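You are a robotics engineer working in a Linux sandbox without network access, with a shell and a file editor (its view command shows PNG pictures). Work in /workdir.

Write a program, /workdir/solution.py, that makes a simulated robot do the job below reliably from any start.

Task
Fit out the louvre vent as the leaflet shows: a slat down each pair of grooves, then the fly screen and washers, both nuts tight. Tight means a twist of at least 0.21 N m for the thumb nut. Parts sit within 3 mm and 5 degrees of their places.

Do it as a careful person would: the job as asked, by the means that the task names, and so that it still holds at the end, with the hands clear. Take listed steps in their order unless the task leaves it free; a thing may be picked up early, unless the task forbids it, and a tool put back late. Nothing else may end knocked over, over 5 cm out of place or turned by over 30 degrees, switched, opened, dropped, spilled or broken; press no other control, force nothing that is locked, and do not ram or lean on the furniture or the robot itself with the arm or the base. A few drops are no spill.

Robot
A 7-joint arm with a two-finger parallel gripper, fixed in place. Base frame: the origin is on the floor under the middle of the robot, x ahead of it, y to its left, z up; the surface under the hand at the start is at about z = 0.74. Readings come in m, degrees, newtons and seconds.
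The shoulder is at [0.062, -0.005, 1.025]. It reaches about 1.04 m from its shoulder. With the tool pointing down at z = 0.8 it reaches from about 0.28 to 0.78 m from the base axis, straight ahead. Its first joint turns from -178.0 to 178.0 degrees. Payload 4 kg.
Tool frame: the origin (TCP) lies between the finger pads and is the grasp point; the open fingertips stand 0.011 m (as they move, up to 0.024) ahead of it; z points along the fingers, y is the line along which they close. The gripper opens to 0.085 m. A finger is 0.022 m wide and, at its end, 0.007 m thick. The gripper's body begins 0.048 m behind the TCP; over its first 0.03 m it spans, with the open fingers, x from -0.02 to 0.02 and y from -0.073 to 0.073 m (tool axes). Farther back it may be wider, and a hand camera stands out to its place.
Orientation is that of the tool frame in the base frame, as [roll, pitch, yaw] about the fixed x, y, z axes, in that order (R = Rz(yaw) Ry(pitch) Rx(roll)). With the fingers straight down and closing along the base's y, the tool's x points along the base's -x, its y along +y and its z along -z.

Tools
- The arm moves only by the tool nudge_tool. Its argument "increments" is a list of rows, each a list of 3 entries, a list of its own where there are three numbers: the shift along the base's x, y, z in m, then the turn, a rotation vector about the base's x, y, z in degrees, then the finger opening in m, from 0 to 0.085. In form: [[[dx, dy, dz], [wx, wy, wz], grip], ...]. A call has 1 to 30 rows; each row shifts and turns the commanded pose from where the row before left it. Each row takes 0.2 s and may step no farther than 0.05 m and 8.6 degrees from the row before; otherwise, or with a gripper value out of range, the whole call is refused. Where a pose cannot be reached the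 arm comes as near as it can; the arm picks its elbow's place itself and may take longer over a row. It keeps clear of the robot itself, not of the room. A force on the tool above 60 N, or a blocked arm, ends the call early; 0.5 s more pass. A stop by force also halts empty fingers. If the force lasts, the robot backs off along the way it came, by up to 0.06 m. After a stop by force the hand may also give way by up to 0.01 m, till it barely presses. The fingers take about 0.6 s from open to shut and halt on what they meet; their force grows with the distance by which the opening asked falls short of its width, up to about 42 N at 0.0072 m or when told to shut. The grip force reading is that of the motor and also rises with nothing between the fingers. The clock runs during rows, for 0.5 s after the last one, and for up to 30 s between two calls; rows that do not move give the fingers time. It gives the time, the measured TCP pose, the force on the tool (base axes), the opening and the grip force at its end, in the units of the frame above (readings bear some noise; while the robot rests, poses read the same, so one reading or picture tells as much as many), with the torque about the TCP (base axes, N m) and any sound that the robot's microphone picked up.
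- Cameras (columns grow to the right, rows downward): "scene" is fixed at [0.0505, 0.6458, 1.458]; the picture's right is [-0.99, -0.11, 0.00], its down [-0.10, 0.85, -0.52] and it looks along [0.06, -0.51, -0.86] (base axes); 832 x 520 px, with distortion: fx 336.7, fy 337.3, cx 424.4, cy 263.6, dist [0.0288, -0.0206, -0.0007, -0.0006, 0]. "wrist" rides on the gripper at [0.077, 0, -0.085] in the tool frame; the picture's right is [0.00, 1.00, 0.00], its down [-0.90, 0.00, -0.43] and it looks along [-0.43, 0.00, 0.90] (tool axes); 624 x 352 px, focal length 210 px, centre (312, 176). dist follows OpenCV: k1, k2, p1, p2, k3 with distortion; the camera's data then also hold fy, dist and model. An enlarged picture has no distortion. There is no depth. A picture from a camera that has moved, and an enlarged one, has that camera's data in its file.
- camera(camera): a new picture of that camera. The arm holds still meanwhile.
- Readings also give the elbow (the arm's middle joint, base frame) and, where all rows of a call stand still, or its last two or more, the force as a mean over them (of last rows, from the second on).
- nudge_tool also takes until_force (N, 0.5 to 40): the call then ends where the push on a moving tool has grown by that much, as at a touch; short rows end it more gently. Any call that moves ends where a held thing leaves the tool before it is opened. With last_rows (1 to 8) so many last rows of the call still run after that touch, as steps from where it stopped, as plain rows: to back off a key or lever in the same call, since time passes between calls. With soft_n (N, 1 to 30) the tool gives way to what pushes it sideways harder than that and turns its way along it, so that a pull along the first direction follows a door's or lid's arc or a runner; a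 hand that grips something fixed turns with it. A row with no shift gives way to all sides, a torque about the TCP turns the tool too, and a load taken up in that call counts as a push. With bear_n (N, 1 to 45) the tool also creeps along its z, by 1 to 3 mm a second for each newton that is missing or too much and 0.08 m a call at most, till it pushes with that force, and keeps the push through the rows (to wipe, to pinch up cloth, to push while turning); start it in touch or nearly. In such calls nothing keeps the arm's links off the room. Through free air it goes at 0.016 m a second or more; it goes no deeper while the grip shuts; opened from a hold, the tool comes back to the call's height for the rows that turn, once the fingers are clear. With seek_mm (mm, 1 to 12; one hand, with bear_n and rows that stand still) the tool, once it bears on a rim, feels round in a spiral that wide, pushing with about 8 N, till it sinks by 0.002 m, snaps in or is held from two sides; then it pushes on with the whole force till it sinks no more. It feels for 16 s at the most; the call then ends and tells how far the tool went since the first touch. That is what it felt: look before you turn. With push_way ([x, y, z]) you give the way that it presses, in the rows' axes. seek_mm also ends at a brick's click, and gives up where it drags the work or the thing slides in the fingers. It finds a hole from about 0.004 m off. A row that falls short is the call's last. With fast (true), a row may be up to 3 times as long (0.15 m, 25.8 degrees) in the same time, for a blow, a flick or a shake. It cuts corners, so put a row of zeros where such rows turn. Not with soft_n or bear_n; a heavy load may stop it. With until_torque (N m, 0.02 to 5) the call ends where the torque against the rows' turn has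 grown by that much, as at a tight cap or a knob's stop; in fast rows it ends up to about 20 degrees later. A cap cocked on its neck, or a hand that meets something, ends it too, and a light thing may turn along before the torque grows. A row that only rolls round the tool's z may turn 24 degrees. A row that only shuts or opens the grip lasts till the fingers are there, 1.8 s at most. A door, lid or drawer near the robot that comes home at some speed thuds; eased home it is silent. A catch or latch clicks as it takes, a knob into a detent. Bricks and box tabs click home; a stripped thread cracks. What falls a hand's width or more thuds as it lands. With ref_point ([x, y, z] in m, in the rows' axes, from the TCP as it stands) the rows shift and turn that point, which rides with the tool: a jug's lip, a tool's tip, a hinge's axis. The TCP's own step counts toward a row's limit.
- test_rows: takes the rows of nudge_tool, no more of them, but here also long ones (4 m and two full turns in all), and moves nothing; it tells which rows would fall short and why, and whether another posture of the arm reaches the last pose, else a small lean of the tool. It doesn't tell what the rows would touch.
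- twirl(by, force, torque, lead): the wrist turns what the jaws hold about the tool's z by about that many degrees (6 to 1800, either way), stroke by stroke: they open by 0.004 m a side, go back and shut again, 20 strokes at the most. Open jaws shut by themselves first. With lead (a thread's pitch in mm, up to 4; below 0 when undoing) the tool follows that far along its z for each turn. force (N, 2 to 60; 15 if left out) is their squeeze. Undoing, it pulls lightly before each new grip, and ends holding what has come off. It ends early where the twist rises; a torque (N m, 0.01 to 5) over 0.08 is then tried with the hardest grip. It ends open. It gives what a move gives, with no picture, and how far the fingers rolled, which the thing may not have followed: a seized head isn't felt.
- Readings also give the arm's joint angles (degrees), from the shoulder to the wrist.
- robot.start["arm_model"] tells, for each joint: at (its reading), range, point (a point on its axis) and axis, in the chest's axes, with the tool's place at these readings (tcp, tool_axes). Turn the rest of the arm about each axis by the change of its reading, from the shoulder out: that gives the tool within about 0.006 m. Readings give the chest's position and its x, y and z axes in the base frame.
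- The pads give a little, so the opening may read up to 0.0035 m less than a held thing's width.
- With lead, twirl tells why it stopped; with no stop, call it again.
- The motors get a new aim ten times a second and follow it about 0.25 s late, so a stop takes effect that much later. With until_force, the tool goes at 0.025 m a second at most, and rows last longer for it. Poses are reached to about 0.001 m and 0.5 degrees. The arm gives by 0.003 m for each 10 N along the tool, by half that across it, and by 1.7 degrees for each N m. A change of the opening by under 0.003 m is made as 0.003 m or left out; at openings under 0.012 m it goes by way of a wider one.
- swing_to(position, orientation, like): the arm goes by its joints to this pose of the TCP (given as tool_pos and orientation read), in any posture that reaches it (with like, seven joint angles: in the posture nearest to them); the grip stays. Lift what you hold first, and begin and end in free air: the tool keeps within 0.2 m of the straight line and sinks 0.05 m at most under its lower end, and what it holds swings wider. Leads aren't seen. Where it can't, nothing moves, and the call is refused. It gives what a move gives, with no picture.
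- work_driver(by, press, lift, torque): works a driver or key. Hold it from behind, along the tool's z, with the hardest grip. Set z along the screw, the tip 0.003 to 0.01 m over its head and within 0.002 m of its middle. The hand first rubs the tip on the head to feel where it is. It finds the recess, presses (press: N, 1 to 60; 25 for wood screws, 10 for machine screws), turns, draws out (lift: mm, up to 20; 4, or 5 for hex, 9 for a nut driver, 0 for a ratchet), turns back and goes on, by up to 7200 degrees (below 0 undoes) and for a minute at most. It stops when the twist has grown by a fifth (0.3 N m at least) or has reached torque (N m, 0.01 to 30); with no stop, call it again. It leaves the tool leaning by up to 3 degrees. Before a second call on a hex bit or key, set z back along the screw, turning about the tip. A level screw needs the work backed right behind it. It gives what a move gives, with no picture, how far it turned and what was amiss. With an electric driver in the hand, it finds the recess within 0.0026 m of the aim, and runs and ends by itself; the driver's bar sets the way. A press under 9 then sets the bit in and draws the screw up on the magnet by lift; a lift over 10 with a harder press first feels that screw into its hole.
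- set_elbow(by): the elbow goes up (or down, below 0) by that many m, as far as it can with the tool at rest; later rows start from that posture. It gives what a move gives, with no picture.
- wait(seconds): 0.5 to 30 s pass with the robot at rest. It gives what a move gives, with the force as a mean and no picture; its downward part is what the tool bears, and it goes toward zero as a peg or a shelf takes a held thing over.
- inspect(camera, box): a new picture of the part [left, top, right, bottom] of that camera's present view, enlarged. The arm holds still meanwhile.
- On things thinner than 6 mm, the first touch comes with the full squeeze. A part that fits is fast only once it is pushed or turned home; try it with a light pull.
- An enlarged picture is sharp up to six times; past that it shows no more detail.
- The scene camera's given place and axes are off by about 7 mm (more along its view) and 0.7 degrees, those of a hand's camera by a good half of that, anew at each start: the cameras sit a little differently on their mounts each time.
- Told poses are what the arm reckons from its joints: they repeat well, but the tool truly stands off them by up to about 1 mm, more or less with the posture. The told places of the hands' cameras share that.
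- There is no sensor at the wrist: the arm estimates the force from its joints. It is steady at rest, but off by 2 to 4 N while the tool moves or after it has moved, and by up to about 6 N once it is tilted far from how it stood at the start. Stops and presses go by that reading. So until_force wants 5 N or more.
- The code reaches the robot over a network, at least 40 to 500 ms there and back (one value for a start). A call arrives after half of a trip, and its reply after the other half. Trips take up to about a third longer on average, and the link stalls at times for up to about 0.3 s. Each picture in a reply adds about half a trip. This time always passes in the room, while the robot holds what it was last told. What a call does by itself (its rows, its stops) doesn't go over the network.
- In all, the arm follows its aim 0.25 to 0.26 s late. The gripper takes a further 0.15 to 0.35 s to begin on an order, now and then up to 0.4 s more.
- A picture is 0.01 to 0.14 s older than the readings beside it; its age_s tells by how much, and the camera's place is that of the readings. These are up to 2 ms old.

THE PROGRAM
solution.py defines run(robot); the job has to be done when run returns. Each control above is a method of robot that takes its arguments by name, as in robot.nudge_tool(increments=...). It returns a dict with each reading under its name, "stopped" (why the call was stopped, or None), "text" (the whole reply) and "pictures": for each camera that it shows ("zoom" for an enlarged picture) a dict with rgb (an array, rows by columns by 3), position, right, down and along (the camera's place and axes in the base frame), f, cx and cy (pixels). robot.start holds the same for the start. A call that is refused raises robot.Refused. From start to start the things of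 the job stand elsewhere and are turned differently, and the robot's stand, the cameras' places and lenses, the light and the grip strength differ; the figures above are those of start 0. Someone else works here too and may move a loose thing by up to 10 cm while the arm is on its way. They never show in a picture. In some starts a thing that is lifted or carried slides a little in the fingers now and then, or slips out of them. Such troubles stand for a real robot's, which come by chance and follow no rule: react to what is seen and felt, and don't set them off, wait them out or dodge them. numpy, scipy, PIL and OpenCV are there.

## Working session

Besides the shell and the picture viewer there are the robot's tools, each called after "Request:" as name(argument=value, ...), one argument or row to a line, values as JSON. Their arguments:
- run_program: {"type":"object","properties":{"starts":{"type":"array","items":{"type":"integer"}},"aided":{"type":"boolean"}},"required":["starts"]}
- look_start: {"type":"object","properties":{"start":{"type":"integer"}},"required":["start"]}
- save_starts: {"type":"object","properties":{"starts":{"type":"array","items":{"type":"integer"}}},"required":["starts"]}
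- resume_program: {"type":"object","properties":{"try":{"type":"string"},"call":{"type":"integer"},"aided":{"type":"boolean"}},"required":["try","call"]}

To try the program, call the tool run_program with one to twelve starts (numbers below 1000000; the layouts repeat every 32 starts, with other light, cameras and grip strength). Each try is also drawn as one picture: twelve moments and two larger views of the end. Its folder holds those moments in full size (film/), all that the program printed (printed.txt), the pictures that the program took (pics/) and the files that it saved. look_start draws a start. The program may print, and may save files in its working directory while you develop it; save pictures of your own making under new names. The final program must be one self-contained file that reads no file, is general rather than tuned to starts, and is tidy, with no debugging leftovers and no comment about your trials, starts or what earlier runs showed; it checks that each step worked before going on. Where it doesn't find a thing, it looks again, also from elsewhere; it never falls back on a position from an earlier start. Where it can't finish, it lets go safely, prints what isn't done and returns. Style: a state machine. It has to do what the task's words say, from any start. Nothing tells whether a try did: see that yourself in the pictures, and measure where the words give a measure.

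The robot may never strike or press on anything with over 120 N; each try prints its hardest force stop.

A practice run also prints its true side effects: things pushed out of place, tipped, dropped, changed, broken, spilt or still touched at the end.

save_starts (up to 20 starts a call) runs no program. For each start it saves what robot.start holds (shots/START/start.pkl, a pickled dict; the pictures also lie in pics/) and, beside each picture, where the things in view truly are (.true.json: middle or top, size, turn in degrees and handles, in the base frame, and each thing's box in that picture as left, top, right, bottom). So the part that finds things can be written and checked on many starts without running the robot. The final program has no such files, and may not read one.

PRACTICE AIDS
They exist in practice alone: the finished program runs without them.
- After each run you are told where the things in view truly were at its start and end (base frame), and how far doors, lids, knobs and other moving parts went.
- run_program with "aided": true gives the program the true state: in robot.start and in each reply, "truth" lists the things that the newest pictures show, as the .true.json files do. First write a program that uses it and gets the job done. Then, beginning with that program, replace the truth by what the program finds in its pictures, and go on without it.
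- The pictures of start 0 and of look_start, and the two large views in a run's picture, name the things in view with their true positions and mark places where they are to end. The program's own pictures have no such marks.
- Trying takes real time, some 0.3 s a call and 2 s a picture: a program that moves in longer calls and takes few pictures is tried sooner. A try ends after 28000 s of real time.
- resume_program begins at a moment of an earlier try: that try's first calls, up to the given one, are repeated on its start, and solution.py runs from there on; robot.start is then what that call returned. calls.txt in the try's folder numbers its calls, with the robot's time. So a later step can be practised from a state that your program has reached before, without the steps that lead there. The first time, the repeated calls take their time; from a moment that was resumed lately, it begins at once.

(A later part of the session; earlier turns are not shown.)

```bash
cd /workdir && cat src/60_job.py
```

```text
# ---------------------------------------------------------------- the job

LOOK_GAP = 0.02
SEARCH_PATTERN = np.array([[0, 0]] + [along_bearing(a)[:2] for a in (0, 180, 60, 240, 120, 300)])
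SCREEN_BARS = [np.array([[x0, y0, -SCREEN_THICK], [x1, y1, 0.0]]) for x0, y0, x1, y1 in [
    (-0.127, -0.127, 0.127, -0.101), (-0.127, 0.101, 0.127, 0.127), (-0.127, -0.010, 0.127, 0.010),
    (-0.127, -0.127, -0.105, 0.127), (0.105, -0.127, 0.127, 0.127)]]


def redness(rgb):
    return np.log(rgb + 8) @ [1.0, -2.0, 1.0]


def slid(pose):
    """Where a held thing may be, if it has slid down in the fingers."""
    return [pose * Pose(-drop * UP) for drop in (0, 0.003, 0.006, 0.009)]


class Job:
    """The state machine. Each state is a method that returns the next state."""

    def __init__(self, robot):
        self.arm = Arm(robot)
        self.bench = self.arm.bench
        self.vent = self.leaflet = self.screen = None
        self.slats = {}                        # those that stand in the rack
        self.rings = {}                        # washers and nuts that lie about: name -> (kind, place)
        self.grooves_filled = [False] * len(GROOVE_U)
        self.screen_on = False
        self.washers_on, self.nuts_on, self.nuts_tight = [False] * 2, [False] * 2, [False] * 2

    # -- finding the vent

    def set_vent(self, pose):
        self.vent = pose
        self.bench.put("vent", pose, VENT_BODY)
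        if self.screen_on:
            self.bench.put("screen", pose.shifted(SCREEN_THICK * UP), SCREEN_BODY)
        for stud in (0, 1):
            if self.washers_on[stud]:
                kind = NUT if self.nuts_on[stud] else WASHER
                self.bench.put(f"stud {stud}", on_stud(pose, stud, kind.rest), kind.body)

    def survey(self):
        arm = self.arm
        arm.grip = LOOK_GAP
        arm.step(UP * max(0.0, TABLE_Z + 0.38 - arm.pose.p[2]), stride=0.03)
        self.overviews = []
        for azimuth in (10, -35, 55, -80, 100):
            spot = np.r_[arm.kin.shoulder[:2], TABLE_Z + VENT_HEIGHT] + 0.42 * along_bearing(azimuth)
            view = arm.look_at(spot, 0.42, azimuth + 90)
            self.overviews.append(view)
            for _, pose in search([view], VENT, spot, 0.4, range(-90, 90, 2), count=3):
                fit = Fit([view], VENT_RIM, pose, (10, 10, 10, 0, 0, 4), 10)
                if fit.support > 0.6 and fit.count > 100 and abs(fit.pose.p[2] - spot[2]) < 0.03:
                    self.set_vent(Pose.flat(*fit.pose.p, azimuth + wrap(fit.pose.yaw - azimuth, 180)))
                    return self.calibrate
        raise Setback("the vent is not to be seen")

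    def find_leaflet(self, views):
        behind = self.vent.out([0.25, 0, -VENT_HEIGHT])
        found = search(views, LEAFLET, behind, 0.2, self.vent.yaw + np.arange(-30, 31, 2), count=3)
        fit = found and best_fit(views, LEAFLET, [pose for _, pose in found], LEVEL, 8)
        if fit and fit.support > 0.4:
            self.leaflet = fit.pose
            self.bench.put("leaflet", fit.pose, LEAFLET_BODY)

    def calibrate(self):
        """Views of the vent from several sides tell how the camera sits on the hand."""
        arm, views = self.arm, self.overviews
        views.append(arm.look_at(self.vent.out([0.08, 0, 0]), 0.42, self.vent.yaw))
        self.find_leaflet(views[-1:])
        outward = arm.kin.azimuth(self.vent.p)
        for heading, tilt, aside in [(-80, 30, 0), (-80, 5, 0), (-45, -15, 0), (-30, 0, -0.16), (0, -20, 0),
                                     (0, 25, 0), (30, 0, 0.16), (45, -15, 0), (80, 10, 0)]:
            pose = arm.view_from(self.vent.out([0, aside, 0]), 0.28, outward + heading, tilt)
            if arm.can_stand(pose):
                arm.travel(pose)
                views.append(arm.look())
        fit = Fit(views, VENT_RIM, self.vent, (10, 10, 10, 0, 0, 4), 14, arm.mount)
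        fit = Fit(views, VENT, self.facing_top(views, fit), (10, 10, 10, 0, 0, 4), 3, fit.mount)
        note("mount", fit.mount, "vent", fit.pose.p, fit.pose.yaw, len(views))  #dev
        if fit.support < 0.7 or len(views) < 5:
            raise Setback("the views of the vent do not agree")
        arm.mount = fit.mount
        for view in views:
            view.camera = view.told.adjusted(arm.mount)
        self.bench.table = fit.pose.p[2] - VENT_HEIGHT
        self.set_vent(fit.pose)
        self.find_leaflet(views)
        return self.choose_step

    @staticmethod
    def facing_top(views, fit):
        """Of the vent's two ways round, the one whose grooves fall on the dark lines in its walls."""
        grooves = np.array([in_groove(Pose([0, 0, 0]), groove, side, depth).out([VENT_INNER[1], 0, -SLAT_WIDE])
                            for groove in range(len(GROOVE_U)) for side in (1, -1) for depth in (0.02, 0.03, 0.04)])

        def brightness(vent):
            shades = []
            for view in views:
                view.camera = view.told.adjusted(fit.mount)
                rgb, seen = view.colours(vent.out(grooves))
                facing = (vent.into(view.camera.p)[1] - grooves[:, 1]) * -np.sign(grooves[:, 1]) > 0.08
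                shades += list(rgb[seen & facing].mean(1) / view.level)
            note("groove shade", np.mean(shades))  #dev
            return np.mean(shades)

        return min((fit.pose * Pose.flat(0, 0, 0, yaw) for yaw in (0, 180)), key=brightness)

    def measure_vent(self, view):
        """Measures the vent anew from where the hand is, as the arm's reckoning varies with its posture."""
        outline = VENT_RIM if self.screen_on else VENT
        if self.screen_on:
            view.cover(self.vent.shifted(SCREEN_THICK * UP).out(corners(SCREEN_BOX * [0.97, 0.97, 1])))
        fit = Fit([view], outline, self.vent, (3, 3, 0.5, 0, 0, 1), 4)
        if fit.support < 0.6 or fit.doubt[:2].max() > 0.5:
            raise Setback("the vent is not where it was")
        self.set_vent(fit.pose)

    def look_past_load(self):
        view = self.arm.look()
        view.cover(self.arm.held.out(corners(self.arm.load[1] + [[-0.002] * 3, [0.002] * 3])))
        return view

    def hide_known(self, view):
        """Leaves the vent and the leaflet with its pictures out of a search."""
        box = np.array([[-VENT_OUTER[0], -VENT_OUTER[1], -VENT_HEIGHT], [*VENT_OUTER, 0]])
        view.cover(self.vent.out(corners(box)))
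        if self.leaflet:
            points = self.bench.bodies["leaflet"]
            view.cover(points[view.depth(points) > 0.02])
        return view

    def choose_step(self):
        if not all(self.grooves_filled):
            return self.take_slat if self.slats else self.find_slats
        if not self.screen_on:
            return self.take_screen if self.screen else self.find_screen
        if not all(self.washers_on + self.nuts_on):
            self.kind = NUT if all(self.washers_on) else WASHER
            if self.nuts_on == self.nuts_tight:
                return self.take_ring if any(kind is self.kind for kind, _ in self.rings.values()) else self.find_rings
        return self.finish if all(self.nuts_tight) else self.tighten_nut

    # -- slats

    def find_slats(self):
        arm, height = self.arm, self.bench.table + SLAT_RACKED
        plane = plan_grid(self.vent.p, height - 0.015, 0.6, 0.005)
        red = np.zeros(plane.shape[:2], np.float32)
        for view in self.overviews:
            rgb, seen = self.hide_known(view).colours(plane)
            red += seen * (redness(rgb) > 0.3)
        near = cv2.GaussianBlur(red, (0, 0), 16)
        middle = plane.reshape(-1, 3)[near.argmax()] + 0.015 * UP
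        view = self.hide_known(arm.look_at(middle, 0.34, self.vent.yaw - 90))
        for _, pose in search([view], SLAT, middle, 0.18, np.arange(-90, 90, 1.5), 0.002, count=40):
            if all(abs(slat.into(pose.p)[1]) > 0.02 for slat in self.slats.values()):
                fit = Fit([view], SLAT, pose, LEVEL, 2)
                rgb, seen = view.colours(fit.pose.out(grid((-0.09, 0, 0), (0.09, 0, 0))))
                if fit.support > 0.8 and np.median(redness(rgb[seen])) > 0.15:
                    name = f"slat {len(self.slats)}"
                    self.slats[name] = fit.pose
                    self.bench.put(name, fit.pose, grid(*SLAT_BOX))
        note("slats", len(self.slats), [s.p for s in self.slats.values()])  #dev
        if not self.slats:
            raise Setback("no slat stands in the rack")
        return self.choose_step

    def take_slat(self):
        arm = self.arm
        plan = self.plan = SlatPlan(arm, self.vent, self.grooves_filled.index(False), self.slats)
        note("plan", plan.groove, plan.name, plan.side, plan.depth, plan.dev)  #dev
        over = (plan.slat * plan.take).shifted(0.05 * UP)
        ahead = SLAT_HALF - plan.take.out(CAMERA.p)[0] - 0.17 * max(0.0, plan.grip.R[0, 2] - 0.55)
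        places = [over.shifted(share * ahead * plan.slat.R[:, 0]) for share in (1, 0.6, 0.3, 0)]
        arm.travel(next(pose for pose in places if pose is places[-1] or arm.kin.posture(pose, over)[1] > 6), over)
        arm.jaws(SLAT_OPENING)
        wide = arm.look()
        found = search([wide], SLAT, plan.slat.p, 0.03, plan.slat.yaw + np.arange(-3, 3.1, 0.5), 0.0015)
        fit = found and Fit([wide], SLAT, found[0][1], LEVEL, 2.5)
        if not fit or fit.support < 0.7:
            raise Setback("the slat is not where it was")
        views = [wide, arm.zoom(fit.pose.out(SLAT_END))]
        slat = Fit(views, SLAT, fit.pose, LEVEL, 2).pose
        take = slat * plan.take
        arm.move(take.shifted(0.03 * UP), stride=0.02)
        if not (arm.move(take, until_force=8) and arm.settle(take, 0.0005)):
            raise Setback("the fingers met something over the slat")
        last = [arm.look(), arm.zoom(slat.out(SLAT_END))]
        if Fit(last, SLAT, slat, (1, 1, 0, 0, 0, 0.5), 2).support < 0.7:
            raise Setback("the slat is not where it was")
        slat = Fit(views + last, SLAT, slat, (2, 2, 0.7, 0, 0, 1), 1.5).pose
        arm.jaws(0.0)
        if not 0.003 < arm.gap < 0.009:
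            raise Setback("the fingers did not close on the slat")
        held = arm.pose.inverse() * slat
        along = unit(held.R[:, 0] * [1, 0, 1])
        arm.load = (Pose(held.p * [1, 0, 1], np.c_[along, [0, -1, 0], np.cross(along, [0, -1, 0])]), SLAT_BOX)
        self.bench.remove(plan.name)
        del self.slats[plan.name]
        self.slat_seems = Pose([0, 0, 0])
        self.slat_seems = arm.held.inverse() * self.seeming_slat(arm.held)
        self.slat_seems.p[1] = 0
        if not arm.step(SLAT_LIFT * arm.held.R[:, 2], until_force=15):
            raise Setback("the slat did not come out of the rack")
        return self.insert_slat

    def seeming_slat(self, slat):
        """The held slat as it seems from its end and from its thickness there and by the fingers."""
        arm = self.arm
        pads = np.array([self.plan.grip.out([0, 0, 0.018])[0], 0, -0.008])
        views = [arm.zoom(slat.out(SLAT_END)), arm.zoom(slat.out([pads[0] + 0.03, 0, 0]))]
        starts = [pose * Pose(pads) for pose in slid(slat * self.slat_seems)[::2]]
        fit = best_fit(views, SLAT_FINE.shifted(-pads), starts, (0.7, 1, 6, 0, 3, 0.5), 4)
        if fit.support < 0.6:
            raise Setback("the slat is not in the hand")
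        return fit.pose * Pose(-pads)

    def slat_in_hand(self):
        arm = self.arm
        slat = self.seeming_slat(arm.held) * self.slat_seems.inverse()
        change = arm.held.inverse() * slat
        note("slat moved", change.p * 1e3, rotvec(change.R), "low", change.out([0, 0, -SLAT_WIDE]) * 1e3)  #dev
        if np.linalg.norm(change.p) > 0.002 or abs(rotvec(change.R)[1]) > 1.2:
            arm.hold(slat)
        self.end_seen = self.slat_end()

    def slat_end(self):
        """How far along the held slat its end shows: it shows farther out when it rises."""
        arm = self.arm
        fit = Fit([arm.zoom(arm.held.out(SLAT_END))], SLAT, arm.held, (5, 1, 0, 0, 0, 0), 6)
        return arm.held.into(fit.pose.p)[0]

    def insert_slat(self):
        arm, plan = self.arm, self.plan

        def hand(depth):
            return arm.carrying(in_groove(self.vent, plan.groove, plan.side, depth, along))

        arm.travel(*map(arm.carrying, way_into_groove(self.vent, plan.groove, plan.side)))
        along = 0.0
        for _ in range(7):
            self.slat_in_hand()
            arm.move(hand(-0.012), until_force=10)
            self.measure_vent(self.look_past_load())
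            arm.move(hand(-0.005))
            arm.settle(hand(-0.005), point=arm.load[0].out([0, 0, -SLAT_WIDE]))
            deepest = release_depth(self.bench, self.vent, plan.groove, plan.side, arm.load[0].inverse())
            for depth, force in ((0.007, 8), (max(deepest, 0.02), 12)):
                arm.move(hand(depth), until_force=force)
                reached = in_groove(self.vent, plan.groove, plan.side, 0).into(arm.held.p)
                rise = self.slat_end() - self.end_seen
                note("enter", along * 1e3, depth, "at", reached * 1e3, "rise", rise * 1e3, arm.force)  #dev
                if abs(rise) > 0.0008 or -reached[2] < 0.6 * depth:
                    break
            else:
                arm.jaws(SLAT_RELEASE)
                away = hand(-0.012)
                arm.load = None
                arm.move(away)
                arm.step(0.02 * UP)
                return self.inspect_slats
            arm.move(hand(-0.02))
            if abs(rise) > 0.0008:             # the end that lands on the vent's face tips up
                along -= 0.001 * np.sign(rise)
        raise Setback("the slat does not enter its grooves")

    def inspect_slats(self):
        arm = self.arm
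        wide = arm.look_at(self.vent.p, 0.3, arm.pose.yaw)
        self.measure_vent(wide)
        view = arm.zoom(self.vent.p, 2)
        for groove in range(len(GROOVE_U)):
            seated = in_groove(self.vent, groove, 1, SLAT_SEATED)
            fit = Fit([view], SLAT, seated, (0.5, 0.3, 4, 0, 1.5, 0), 2.5)
            rgb, seen = view.colours(fit.pose.out(grid((-0.09, 0, 0), (0.09, 0, 0))))
            note("groove", groove, fit.support, seated.into(fit.pose.out([SLAT_END, -SLAT_END]))[:, 2] * 1e3, np.percentile(redness(rgb[seen]), [10, 50]))  #dev
        self.grooves_filled[self.plan.groove] = True
        return self.choose_step

    # -- the screen

    def find_screen(self):
        arm = self.arm
        middle = self.vent.out([0, 0, SCREEN_THICK - VENT_HEIGHT])
        view = self.hide_known(arm.look_at(self.vent.out([0, -0.2, 0]), 0.45))
        for _, pose in search([view], SCREEN, middle, 0.65, range(-90, 90, 2), count=2):
            fit = Fit([view], SCREEN, pose, LEVEL, 6)
            if fit.support > 0.55:
                self.screen = fit.pose
                self.bench.put("screen", fit.pose, SCREEN_BODY)
                return self.choose_step
        raise Setback("the screen is not to be seen")

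    def take_screen(self):
        arm = self.arm
        ways = []
        for flip, lean in itertools.product((0, 180), (0, 10, 20)):
            screen = self.screen * Pose.flat(0, 0, 0, flip)
            axes = hand_axes(0, lean)
            grip = Pose([0, 0, 0.002 + 0.011 * abs(axes[2, 0]) - fingertip(0) * axes[2, 2]], axes)
            slack = arm.kin.posture((screen * grip).shifted(0.11 * UP), screen * grip)[1]
            ways.append((min(slack, 25) - 0.5 * lean - 0.02 * abs(wrap(screen.yaw - self.vent.yaw)), screen, grip))
        _, screen, grip = max(ways, key=lambda way: way[0])
        arm.travel((screen * grip).shifted(0.07 * UP), screen * grip)
        arm.jaws(0.04)
        fit = Fit([arm.look()], SCREEN + SCREEN_HOLES, screen, LEVEL, 6)
        if fit.support < 0.55:
            raise Setback("the screen is not where it was")
        take = fit.pose * grip
        arm.move(take.shifted(0.03 * UP))
        if not (arm.move(take, until_force=8) and arm.settle(take, 0.0005)):
            raise Setback("the fingers met something over the screen")
        fit = Fit([arm.look()], SCREEN + SCREEN_HOLES, fit.pose, LEVEL, 3)
        if fit.support < 0.55:
            raise Setback("the screen is not where it was")
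        arm.jaws(0.0)
        if not 0.010 < arm.gap < 0.017:
            raise Setback("the fingers did not close on the handle")
        arm.hold(fit.pose, SCREEN_BOX)
        self.bench.remove("screen")
        self.screen = None
        if not arm.step(0.11 * UP, stride=0.015):
            raise Setback("the screen did not come off the table")
        return self.fit_screen

    def screen_in_hand(self):
        arm, outline = self.arm, SCREEN + SCREEN_HOLES
        wide = arm.look()
        fit = best_fit([wide], outline, slid(arm.held), (2, 0.7, 3, 0.5, 3, 0.5), 4)
        views = [wide] + [arm.zoom(fit.pose.out([0, v, 0])) for v in STUD_V]
        fit = Fit(views, outline, fit.pose, (2, 1, 2, 1, 2, 1), 1.5)
        if fit.support < 0.7:
            raise Setback("the screen is not in the hand")
        note("screen moved", (arm.held.inverse() * fit.pose).p * 1e3, rotvec((arm.held.inverse() * fit.pose).R))  #dev
        arm.hold(fit.pose)

    def fit_screen(self):
        arm = self.arm
        flip = 0

        def hand(height, off=(0, 0)):
            return arm.carrying(self.vent * Pose.flat(*off, height + SCREEN_THICK, flip))

        arm.travel(hand(STUD_HEIGHT + 0.04), hand(0))
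        self.screen_in_hand()
        view = arm.look(blur=1.6)
        for bar in SCREEN_BARS:
            view.cover(arm.held.out(corners(bar)))
        self.measure_vent(view)
        for off in SEARCH_PATTERN * 0.002:
            arm.move(hand(STUD_HEIGHT + 0.005, off))
            arm.settle(hand(STUD_HEIGHT + 0.005, off))
            entered = arm.move(hand(STUD_HEIGHT - 0.008, off), until_force=7)
            note("enter", off, entered, (self.vent.inverse() * arm.held).p * 1e3, arm.force)  #dev
            if entered:
                break
            arm.move(hand(STUD_HEIGHT + 0.012, off))
            self.screen_in_hand()
        else:
            raise Setback("the screen does not go over the studs")
        down = arm.move(hand(-0.002, off), until_force=8)
        note("down", down, (self.vent.inverse() * arm.held).p * 1e3, arm.force)  #dev
        arm.jaws(0.03)
        arm.load = None
        arm.step(0.06 * UP)
        self.screen_on = True
        self.set_vent(self.vent)
        Fit([arm.look()], SCREEN, self.vent.shifted(SCREEN_THICK * UP), (2, 2, 4, 2, 2, 1), 4)  #dev
        return self.choose_step

    # -- washers and nuts

    def find_rings(self):
        arm = self.arm
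        missing = self.washers_on.count(False) + self.nuts_on.count(False)
        for u, v in [(0.17, -0.08), (0.15, -0.33), (-0.02, -0.3), (0.17, 0.15), (0.3, -0.35), (0, 0.3), (-0.1, -0.5)]:
            if len(self.rings) >= missing:
                break
            spot = self.vent.out([u, v, -VENT_HEIGHT])
            wide = self.hide_known(arm.look_at(spot, 0.36))
            for kind in (NUT, WASHER):
                for score, pose in search([wide], kind.disc, spot + kind.height * UP, 0.25, cell=0.002, count=4):
                    if score < 0.5 or any(np.linalg.norm(pose.p - place) < 0.02 for _, place in self.rings.values()):
                        continue
                    fit = Fit([arm.zoom(pose.p)], kind.outline, pose, (5, 5, 0, 0, 0, 0), 6)
                    note("ring", kind.name, score, fit.support, fit.pose.p)  #dev
                    if fit.support > 0.65 and fit.count > 40:
                        name = f"{kind.name} {fit.pose.p}"
                        self.rings[name] = (kind, fit.pose.p)
                        self.bench.put(name, fit.pose, kind.body)
        if not any(kind is self.kind for kind, _ in self.rings.values()):
            raise Setback(f"no {self.kind.name} is to be seen")
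        return self.choose_step

    def take_ring(self):
        arm, kind = self.arm, self.kind
        self.stud = (self.nuts_on if kind is NUT else self.washers_on).index(False)
        name, place = next((name, place) for name, (other, place) in self.rings.items() if other is kind)
        heading, grip, self.heading = plan_ring(arm, self.vent, kind, name, place, self.stud)
        note("plan", kind.name, heading, grip.p, self.heading)  #dev
        ring = Pose.flat(*place, heading)
        arm.travel((ring * grip).shifted(0.07 * UP), ring * grip)
        arm.jaws(kind.opening)
        for rise, reach in ((0.02, 6), (0, 3), (None, 3)):
            fit = Fit([arm.zoom(ring.p, 5)], kind.outline, ring, (4, 4, 0, 0, 0, 0), reach)
            if fit.support < 0.55:
                raise Setback(f"the {kind.name} is not where it was")
            ring = fit.pose
            if rise is not None and not arm.move((ring * grip).shifted(rise * UP), until_force=8):
                raise Setback(f"the fingers met something over the {kind.name}")
            if rise == 0:
                arm.settle(ring * grip, 0.0005)
        arm.jaws(kind.squeeze)
        note("gripped", arm.gap)  #dev
        arm.hold(ring, kind.box)
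        self.bench.remove(name)
        del self.rings[name]
        self.ring_in_hand()
        arm.step(0.07 * UP)
        return self.fit_ring

    def ring_in_hand(self):
        arm, kind = self.arm, self.kind
        fit = best_fit([arm.zoom(arm.held.p, 5)], kind.outline, slid(arm.held)[:3], (1, 1, 2, 0, 4, 0), 2)
        if fit.support < 0.5:
            raise Setback(f"the {kind.name} is not in the hand")
        note("ring moved", (arm.held.inverse() * fit.pose).p * 1e3, rotvec((arm.held.inverse() * fit.pose).R), fit.support)  #dev
        arm.hold(fit.pose)

    def fit_ring(self):
        arm, kind, stud = self.arm, self.kind, self.stud
        tip = STUD_HEIGHT + kind.height

        def hand(height, off=(0, 0)):
            return arm.carrying(on_stud(self.vent, stud, height, self.heading) * Pose([*off, 0]))

        arm.travel(hand(tip + 0.03), hand(kind.rest))
        self.ring_in_hand()
        self.measure_vent(self.look_past_load())
        arm.zoom(on_stud(self.vent, stud, 0.022).p)  #dev
        for off in SEARCH_PATTERN * 0.0014:
            arm.move(hand(tip + 0.003, off))
            arm.settle(hand(tip + 0.003, off), point=arm.load[0].p)
            entered = arm.move(hand(tip - 0.005, off), until_force=5)
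            note("enter", off, entered, (on_stud(self.vent, stud, tip, self.heading).inverse() * arm.held).p * 1e3, arm.force)  #dev
            if entered:
                break
            arm.move(hand(tip + 0.008, off))
            self.ring_in_hand()
        else:
            raise Setback(f"the {kind.name} does not go onto its stud")
        down = arm.move(hand(kind.rest, off), until_force=5)
        note("down", down, (on_stud(self.vent, stud, kind.rest, self.heading).inverse() * arm.held).p * 1e3, arm.force)  #dev
        arm.jaws(kind.opening)
        arm.load = None
        arm.step(0.04 * UP)
        (self.nuts_on if kind is NUT else self.washers_on)[stud] = True
        self.set_vent(self.vent)
        place = on_stud(self.vent, stud, kind.rest, self.heading)
        Fit([arm.zoom(place.p)], kind.outline, place, (0.5, 0.5, 4, 0, 2, 0), 4)  #dev
        return self.choose_step

    def tighten_nut(self):
        arm = self.arm
        stud = next(i for i in (0, 1) if self.nuts_on[i] and not self.nuts_tight[i])
        grip = ring_grip(NUT, 0)
        take = on_stud(self.vent, stud, NUT.rest, self.vent.yaw - 90 * np.sign(STUD_V[stud])) * grip
        arm.travel(take.shifted(0.04 * UP), take)
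        arm.jaws(NUT.opening)
        arm.move(take, until_force=8)
        arm.settle(take)
        for _ in range(6):
            reply = arm.robot.twirl(by=1800, lead=1.0, torque=NUT_TORQUE)
            arm.read(reply)
            note("twirl", reply["text"][-260:].replace("\n", " "), take.into(arm.pose.p) * 1e3)  #dev
            if arm.stopped and "twist" in arm.stopped:
                break
        self.nuts_tight[stud] = True
        arm.jaws(NUT.opening)
        arm.step(0.04 * UP)
        place = on_stud(self.vent, stud, NUT_HOME, arm.pose.yaw)
        Fit([arm.zoom(place.p)], NUT.outline, place, (0.5, 0.5, 4, 0, 2, 0), 4)  #dev
        return self.choose_step

    def finish(self):
        self.arm.look_at(self.vent.p, 0.3, self.vent.yaw)
        print("done")


def run(robot):
    job = Job(robot)
    state = job.survey
    try:
        while state:
            note("STATE", state.__name__)  #dev
            state = state()
    except Setback as trouble:
        print("stopped:", trouble)
        note("SETBACK", str(trouble))  #dev
        job.arm.look()  #dev
        job.arm.step(0.1 * UP)  #dev
        job.arm.look()  #dev
        robot.camera(camera="scene")  #dev
```

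```bash
cd /workdir && cat src/20_see.py src/25_things.py src/30_bench.py shim.py build.py
```

```text
# ---------------------------------------------------------------- seeing

BRIGHT = (0.6, 0.3, 0.1)
DARK = (-0.2, -0.3, -0.5)
RED = (1.0, -0.7, 0.0)
GREEN = (-0.5, 1.0, -0.3)
YELLOW = (0.9, 0.4, -0.7)
ANY = (0.0, 0.0, 0.0)


class View:
    """A picture of the wrist camera, with what it takes to measure in it."""

    def __init__(self, picture, mount, gap, blur=0.7):
        axes = np.transpose([picture["right"], picture["down"], picture["along"]])
        self.told = Pose(picture["position"], Rotation.from_matrix(axes).as_matrix())
        self.camera = self.told.adjusted(mount)
        self.tool = self.told * CAMERA.inverse()
        self.f = picture["f"]
        self.centre = np.array([picture["cx"], picture["cy"]]) - 0.5
        self.rgb = cv2.GaussianBlur(np.asarray(picture["rgb"], np.float32), (0, 0), blur)
        self.size = np.array(self.rgb.shape[1::-1])
        self.free = np.zeros(self.rgb.shape[:2], np.float32)
        self.free[3:-3, 3:-3] = 1
        for box in finger_boxes(gap):
            self.cover(self.tool.out(corners(box + [[-0.002] * 3, [0.002] * 3])))
        self.level = 20 + float(np.median(self.rgb[self.free > 0])) if self.free.any() else 100.0

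    def cover(self, points):
        """Marks what lies behind a convex thing as not seen."""
        outline = np.clip(self.project(points), -20000, 20000).astype(np.int32)
        cv2.fillConvexPoly(self.free, cv2.convexHull(outline), 0)

    def project(self, points, camera=None):
        seen = (camera or self.camera).into(points)
        return self.f * seen[..., :2] / np.maximum(seen[..., 2:], 0.005) + self.centre

    def depth(self, points):
        return self.camera.into(points)[..., 2]

    def colours(self, points):
        """The colour at each point, and whether the point is in sight."""
        pixels = self.project(points)
        return sample(self.rgb, pixels), (sample(self.free, pixels) > 0.99) & (self.depth(points) > 0.02)


def sample(image, pixels):
    """An image's values at any array of (column, row) places."""
    flat = np.clip(pixels, -9, 9000).astype(np.float32).reshape(-1, pixels.shape[-2], 2)
    values = cv2.remap(image, flat, None, cv2.INTER_LINEAR)
    return values.reshape(pixels.shape[:-1] + image.shape[2:])


class Outline:
    """Points on a thing's edges. Each has the way along its edge (the thing lies to the left),
    the colour by which the thing stands out there, and the side face that drops (or rises) from it."""

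    def __init__(self, points, ways, colour, drop=(0, 0, 0)):
        self.points = np.array(points, float)
        self.ways, self.colour, self.drop = (np.broadcast_to(np.array(a, float), self.points.shape)
                                             for a in (ways, colour, drop))

    def __add__(self, other):
        return Outline(*(np.vstack([getattr(self, a), getattr(other, a)])
                         for a in ("points", "ways", "colour", "drop")))

    def shifted(self, by):
        return Outline(self.points + by, self.ways, self.colour, self.drop)

    @staticmethod
    def line(a, b, colour, drop=0.0, step=0.004, margin=0.003):
        a, b = (np.r_[p, 0.0][:3] for p in (a, b))
        length = np.linalg.norm(b - a)
        spots = np.linspace(margin, length - margin, max(2, round(length / step)))
        return Outline(a + np.outer(spots, unit(b - a)), unit(b - a), colour, (0, 0, -drop))

    @staticmethod
    def rectangle(half, colour, drop=0.0, centre=(0, 0), hole=False):
        ring = np.array([[-1, -1], [1, -1], [1, 1], [-1, 1]]) * half + centre
        ring = ring[::-1] if hole else ring
        sides = [Outline.line(ring[i - 1], ring[i], colour, drop) for i in range(4)]
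        return sum(sides[1:], sides[0])

    @staticmethod
    def circle(radius, colour, drop=0.0, centre=(0, 0, 0), hole=False, count=48):
        angles = np.linspace(0, 2 * np.pi, count, endpoint=False)
        out = np.c_[np.cos(angles), np.sin(angles), 0 * angles]
        return Outline(radius * out + centre, np.cross(UP, out) * (-1 if hole else 1), colour, (0, 0, -drop))


def plan_grid(centre, height, half, cell):
    steps = cell * np.arange(-int(half / cell), int(half / cell) + 1)
    x, y = np.meshgrid(centre[0] + steps, centre[1] + steps)
    return np.dstack([x, y, np.full_like(x, height)])


def search(views, outline, centre, reach, yaws=(0,), cell=0.004, count=1):
    """The best places for an outline that lies level, at the height of `centre` and within reach
    of it: (score up to 1, pose), best first."""
    rim = int(np.linalg.norm(outline.points, axis=1).max() / cell) + 2
    plane = plan_grid(centre, centre[2], reach + rim * cell, cell)
    slopes, seen = np.zeros((2,) + plane.shape[:2], np.float32), np.zeros(plane.shape[:2], np.float32)
    for view in views:
        rgb, visible = view.colours(plane)
        shade = cv2.GaussianBlur(rgb @ np.float32(outline.colour[0]) / view.level, (0, 0), 0.8)
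        slope = np.array(np.gradient(shade)[::-1])
        visible = cv2.erode(visible.astype(np.float32), np.ones((5, 5)))
        slopes += visible * slope / (np.hypot(*slope) + 0.03)
        seen += visible
    layers = [*(slopes / np.maximum(seen, 1)), (seen == 0).astype(np.float32)]
    best, best_yaw = np.zeros(seen.shape), np.zeros(seen.shape)
    for yaw in yaws:
        spots = np.round(outline.points @ turn("z", yaw).T / cell).astype(int) + rim
        weights = (np.cross(UP, outline.ways) @ turn("z", yaw).T + UP) / len(spots)
        sums = []
        for layer, weight in zip(layers, weights.T):
            kernel = np.zeros((2 * rim + 1,) * 2, np.float32)
            np.add.at(kernel, (spots[:, 1], spots[:, 0]), weight)
            sums.append(cv2.filter2D(layer, -1, kernel, borderType=cv2.BORDER_CONSTANT))
        score = (sums[0] + sums[1]) / np.sqrt(np.maximum(1 - sums[2], 0.4))
        best_yaw[score > best] = yaw
        best = np.maximum(best, score)
    best[np.linalg.norm(plane - centre, axis=2) > reach] = 0
    peaks = np.flatnonzero((best == cv2.dilate(best, np.ones((7, 7)))) & (best > 0.1))
    peaks = peaks[np.argsort(-best.flat[peaks])][:count]
    return [(best.flat[i], Pose.flat(*plane.reshape(-1, 3)[i], best_yaw.flat[i])) for i in peaks]


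def find_edges(view, camera, outline, pose, reach):
    """Looks across each point of an outline for its edge, up to `reach` mm or a few pixels away.
    Gives the points in sight, those with an edge, the edges' pixels and the ways across them."""
    points = pose.out(outline.points)
    pixels = view.project(points, camera)
    along = unit(view.project(points + 1e-4 * outline.ways @ pose.R.T, camera) - pixels + 1e-12)
    inward = np.c_[along[:, 1], -along[:, 0]]
    flank = np.sum((pixels - view.project(points + outline.drop @ pose.R.T, camera)) * inward, 1)
    depth = camera.into(points)[:, 2]
    radius = np.clip(reach * 1e-3 * view.f / np.maximum(depth, 0.05), 2.5, 60)[:, None]
    offsets = np.arange(-np.ceil(radius.max()) - 4, np.ceil(radius.max()) + 4.1, 0.5)
    lines = pixels[:, None] + offsets[:, None] * inward[:, None]
    clear = sample(view.free, lines) > 0.99
    rgb = sum(sample(view.rgb, lines + side * along[:, None]) for side in (-1.2, 0, 1.2))
    change = np.gradient(rgb, axis=1) * (4 / 3 / view.level)
    rise = np.einsum("nkc,nc->nk", change, outline.colour)
    either = (flank > 4) | ~outline.colour.any(1)       # a lit side face may outshine the top
    rise[either] = 0.6 * np.linalg.norm(change[either], axis=2)
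    trend = np.minimum(np.roll(rise, 6, 1), np.roll(rise, -6, 1))
    rise = (rise - np.maximum(trend, 0)) * clear
    peak = np.argmax(rise * np.exp(-(offsets / radius) ** 2) * (abs(offsets) <= radius), 1)
    strength = rise[np.arange(len(rise)), peak]
    weight = np.clip(rise - 0.5 * strength[:, None], 0, None) * (abs(offsets - offsets[peak, None]) <= 2)
    offset = (weight @ offsets) / (weight.sum(1) + 1e-9)
    distinct = np.where(outline.drop[:, 2] > 0, flank < -4, (flank < 0.4) | (flank > 4))
    in_sight = distinct & (depth > 0.02) & clear[:, abs(offsets) <= 3].all(1)
    return in_sight, in_sight & (strength > 0.03), pixels + offset[:, None] * inward, inward


class Fit:
    """An outline laid onto pictures. `loose` tells how far the pose may be off (mm, degrees, in
    its own axes). With `mount`, the camera's seat on the hand is fitted too, starting from that.
    `support` is the share of the points in sight that found their edge, `count` their number."""

    MOUNT_LOOSE = np.array([4.0, 4.0, 4.0, 0.5, 0.5, 0.5])

    def __init__(self, views, outline, pose, loose, reach, mount=None):
        loose = np.r_[loose, self.MOUNT_LOOSE * (mount is not None)]
        free = np.flatnonzero(loose)
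        x = np.r_[np.zeros(6), np.zeros(6) if mount is None else mount]

        def cameras(x):
            return [view.camera if mount is None else view.told.adjusted(x[6:]) for view in views]

        def misses(x):
            points = pose.adjusted(x).out(outline.points)
            return np.concatenate([np.sum((view.project(points, camera) - edge) * inward, 1)[found]
                                   for view, camera, (_, found, edge, inward) in zip(views, cameras(x), edges)])

        scale = max(view.f / max(view.depth(pose.p), 0.1) for view in views) * 1e-3
        for span in reach * np.array([1, 0.7, 0.45, 0.25, 0.12, 0.06]):
            edges = [find_edges(view, camera, outline, pose.adjusted(x), span)
                     for view, camera in zip(views, cameras(x))]
            for _ in range(4):
                miss = misses(x)
                slope = np.array([misses(x + 0.01 * np.eye(12)[i]) - miss for i in free]).T * 100 * loose[free]
                weight = 1 / (1 + (miss / max(0.4, span * scale / 4)) ** 2)
                known = slope.T @ (slope * weight[:, None]) + np.eye(len(free))
                x[free] -= loose[free] * np.linalg.solve(known, slope.T @ (weight * miss) + x[free] / loose[free])
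        self.pose, self.mount = pose.adjusted(x), x[6:]
        self.count = int(np.sum(abs(misses(x)) < max(1.0, 0.25 * scale)))
        self.support = self.count / max(1, sum(in_sight.sum() for in_sight, *_ in edges))
        self.doubt = np.zeros(12)
        self.doubt[free] = loose[free] * np.sqrt(np.diag(np.linalg.inv(known)))
        note("fit", x[:6], "sup", self.support, self.count, "doubt", self.doubt[:6], fit=(views, outline, self.pose))  #dev


def best_fit(views, outline, poses, loose, reach):
    """The fit that finds most edges, of those begun at several poses."""
    return max((Fit(views, outline, pose, loose, reach) for pose in poses), key=lambda fit: fit.count)
# ---------------------------------------------------------------- the things' outlines

def vent_outline():
    """The top face: its rim, its opening and the grooves' mouths."""
    u, v = VENT_INNER
    edges = [((u, v), (u, -v)), ((-u, -v), (-u, v))]
    left = []
    for start, end in zip(GROOVE_U + 0.0073, np.r_[GROOVE_U[1:] - 0.0073, u]):
        left += [((start - 0.008, GROOVE_END), (start, GROOVE_END)), ((start, GROOVE_END), (start, v)),
                 ((start, v), (end, v))]
    edges += left + [((b[0], -b[1]), (a[0], -a[1])) for a, b in left]
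    return sum((Outline.line(a, b, BRIGHT, VENT_HEIGHT) for a, b in edges),
               Outline.rectangle(VENT_OUTER, BRIGHT, VENT_HEIGHT))


def screen_outline():
    outline = Outline.rectangle((SCREEN_HALF,) * 2, GREEN, SCREEN_THICK)
    for side in (1, -1):
        outline += Outline.rectangle((0.107, 0.0475), GREEN, SCREEN_THICK, (0, side * 0.0555), hole=True)
    return outline


def slat_outline(step=0.004):
    """The slat's upper edge face; x runs along the slat and z up its width."""
    x, y = SLAT_HALF, SLAT_THICK / 2
    outline = Outline.line((-x, -y), (x, -y), RED, step=step) + Outline.line((x, y), (-x, y), RED, step=step)
    for side in (1, -1):
        outline += Outline.line((side * x, -side * y), (side * x, side * y), RED, step=0.0006, margin=0.0015)
    return outline


def leaflet_outline():
    """The leaflet's lower edge, along y, and the foot of its sides."""
    rise = 0.10 * np.array([np.sin(np.radians(LEAFLET_LEAN)), 0, np.cos(np.radians(LEAFLET_LEAN))])
    left, right = np.array([0, LEAFLET_HALF, 0]), np.array([0, -LEAFLET_HALF, 0])
    return (Outline.line(left, right, BRIGHT) + Outline.line(right, right + rise, BRIGHT)
            + Outline.line(left + rise, left, BRIGHT))


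VENT, SCREEN, SLAT, LEAFLET = vent_outline(), screen_outline(), slat_outline(), leaflet_outline()
SLAT_FINE = slat_outline(0.0005)               # for enlarged pictures, where its thickness tells its distance
LEVEL = (10, 10, 0, 0, 0, 4)                   # a thing that lies level may be off in plan only
VENT_RIM = Outline.rectangle(VENT_OUTER, BRIGHT, VENT_HEIGHT)
SCREEN_HOLES = (Outline.circle(0.00375, BRIGHT, centre=(0, STUD_V[0], 0), hole=True)
                + Outline.circle(0.00375, BRIGHT, centre=(0, STUD_V[1], 0), hole=True))


class Ring:
    """A kind of part that goes onto a stud. Its pose is that of the middle of its top face."""

    def __init__(self, name, radius, hole, height, colour, squeeze, rest):
        self.name, self.radius, self.height = name, radius, height
        self.squeeze = squeeze                 # the opening asked of the jaws
        self.rest = rest                       # its top over the vent, when it has been set on the stud
        self.opening = 2 * radius + 0.014
        self.disc = Outline.circle(radius, colour)
        self.outline = (Outline.circle(radius, ANY, height) + Outline.circle(hole, ANY, hole=True, count=32)
                        + Outline.circle(radius, ANY, -height, centre=(0, 0, -height)))
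        self.box = np.array([[-radius, -radius, -height], [radius, radius, 0]])
        self.body = np.vstack([self.disc.points, self.disc.points - height / 2 * UP, [[0, 0, 0]]])


WASHER = Ring("washer", 0.0110, 0.0035, 0.008, DARK, squeeze=0.018, rest=0.016)
NUT = Ring("nut", 0.0147, 0.0032, 0.016, YELLOW, squeeze=0.0, rest=0.038)
NUT_HOME = 0.032                               # the nut's top over the vent, when run down
NUT_TORQUE = 0.3
# ---------------------------------------------------------------- what stands on the bench

def grid(low, high, step=0.006):
    """Points that fill a box."""
    axes = [np.linspace(a, b, 1 + int(np.ceil((b - a) / step))) for a, b in zip(low, high)]
    return np.stack(np.meshgrid(*axes), -1).reshape(-1, 3)


def vent_body():
    (u, v), (inner_u, inner_v) = VENT_OUTER, VENT_INNER
    top = grid((-u, -v, 0), (u, v, 0))
    rim = Outline.rectangle(VENT_OUTER, ANY).points
    return np.vstack([top[(abs(top[:, 0]) > inner_u) | (abs(top[:, 1]) > inner_v)],
                      Outline.rectangle(VENT_INNER, ANY).points, rim - 0.02 * UP, rim - 0.04 * UP]
                     + [grid((-0.003, v - 0.003, 0), (0.003, v + 0.003, STUD_HEIGHT)) for v in STUD_V])


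VENT_BODY = vent_body()
SLAT_BOX = np.array([[-SLAT_HALF, -SLAT_THICK / 2, -SLAT_WIDE], [SLAT_HALF, SLAT_THICK / 2, 0]])
SCREEN_BOX = np.array([[-SCREEN_HALF, -SCREEN_HALF, -SCREEN_THICK], [SCREEN_HALF, SCREEN_HALF, 0]])
HANDLE_BOX = np.array([[-HANDLE_HALF[0], -HANDLE_HALF[1], 0], [*HANDLE_HALF, HANDLE_HEIGHT]])
SCREEN_BODY = np.vstack([grid(SCREEN_BOX[0] * [1, 1, 0], SCREEN_BOX[1], 0.012), grid(*HANDLE_BOX)])
LEAFLET_BODY = grid((0, -LEAFLET_HALF, 0), (0, LEAFLET_HALF, LEAFLET_LENGTH), 0.012) @ turn("y", LEAFLET_LEAN).T


class Bench:
    """The things found so far, as points that the hand keeps clear of."""

    def __init__(self, shoulder):
        self.table = TABLE_Z
        ring = Outline.circle(0.05, ANY, count=16).points + shoulder
        self.bodies = {"robot": np.vstack([ring + z * UP for z in np.arange(-0.28, 0.06, 0.02)])}

    def put(self, name, pose, body):
        self.bodies[name] = pose.out(body)

    def remove(self, name):
        self.bodies.pop(name, None)

    def points(self, *ignored):
        return np.vstack([body for name, body in self.bodies.items() if name not in ignored])

    def clearance(self, pose, boxes, points, table=True):
        """How far boxes that ride with a pose stay from the points and, if asked, the table."""
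        local = pose.into(points).astype(np.float32)
        local = local[((local > boxes.min((0, 1)) - 0.05) & (local < boxes.max((0, 1)) + 0.05)).all(1)]
        middle, half = boxes.mean(1), (boxes[:, 1] - boxes[:, 0]) / 2
        outside = np.maximum(abs(local[:, None] - middle.astype(np.float32)) - half.astype(np.float32), 0)
        nearest = np.sqrt(np.min(np.einsum("nbk,nbk->nb", outside, outside), initial=0.05 ** 2))
        lowest = np.min(pose.out(middle)[:, 2] - half @ abs(pose.R[2]))
        return min(nearest, lowest - self.table) if table else nearest
# ---- development logging
import pickle, time, traceback, sys
_L={'f':None,'t':0,'n':0,'views':0,'rec':None}
def _s(a):
    if isinstance(a,np.ndarray): return '['+' '.join(_s(x) for x in a)+']'
    if isinstance(a,(list,tuple)): return '('+' '.join(_s(x) for x in a)+')'
    if isinstance(a,(float,np.floating)): return '%.4f'%a if abs(a)<1 and _L.get('fine') else '%.2f'%a
    return str(a)
def note(*a,view=None,fit=None):
    if _L['f'] is None: return
    if view is not None: view.n=_L['n']; return
    _L['fine']=a[0] not in('fit',)
    if fit is not None:
        a=a+('views',[v.n for v in fit[0]][-4:],sys._getframe(2).f_code.co_name)
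        o=fit[1]; pickle.dump(dict(kind='fit',n=_L['n'],views=[(v.n,v.camera.p,v.camera.R,np.packbits(v.free>0)) for v in fit[0]],outline=(o.points,o.ways,o.colour,o.drop),pose=(fit[2].p,fit[2].R),text=' '.join(map(_s,a))),_L['rec'])
    _L['f'].write('%d %.0fs '%(_L['n'],_L['t'])+' '.join(map(_s,a))+'\n'); _L['f'].flush()
class _Spy:
    def __init__(s,r): s._r=r; s.start=r.start; s.Refused=r.Refused; s._keep('start',{},r.start)
    def _keep(s,name,kw,rep):
        d={k:v for k,v in rep.items() if k!='pictures'}
        d['pictures']={c:dict(p,rgb=cv2.imencode('.png',np.asarray(p['rgb']))[1]) for c,p in (rep.get('pictures') or {}).items()}
        _L['t']=rep.get('time_s',_L['t'])
        pickle.dump(dict(kind='call',n=_L['n'],name=name,kw=kw,reply=d),_L['rec']); _L['rec'].flush()
        if rep.get('stopped'): note('  stop:',name,rep['stopped'][:150])
    def __getattr__(s,name):
        def call(**kw):
            _L['n']+=1
            try: rep=getattr(s._r,name)(**kw)
            except s._r.Refused as e:
                _L['n']-=1; note('  REFUSED',name,str(e)[:150]); pickle.dump(dict(kind='refused',n=_L['n'],name=name,kw=kw,text=str(e)),_L['rec']); raise
            s._keep(name,kw,rep); return rep
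        return call
_run=run
def run(robot):
    _L['f']=open('log.txt','w'); _L['rec']=open('rec.pkl','wb'); t=time.time()
    try: _run(_Spy(robot))
    except Exception: tb=traceback.format_exc(); note('CRASH',tb); print(tb[-300:])
    note('END real',time.time()-t,'cpu',time.process_time())
    _L['f'].close(); _L['rec'].close()
import glob,sys,re
def source(dev=False,upto='99'):
    t='\n\n'.join(open(f).read() for f in sorted(glob.glob('/workdir/src/*.py')) if f.split('/')[-1][:2]<=upto)
    if not dev: t=''.join(l for l in t.splitlines(True) if not l.rstrip().endswith('#dev'))
    return t
if __name__=='__main__':
    dev=len(sys.argv)>1
    t=source(dev)
    if dev: t+='\n\n'+open('/workdir/shim.py').read()+''.join('\n'+a for a in sys.argv[2:])+'\n'
    compile(t,'solution.py','exec'); open('/workdir/solution.py','w').write(t); print(len(t.splitlines()),'lines')
```

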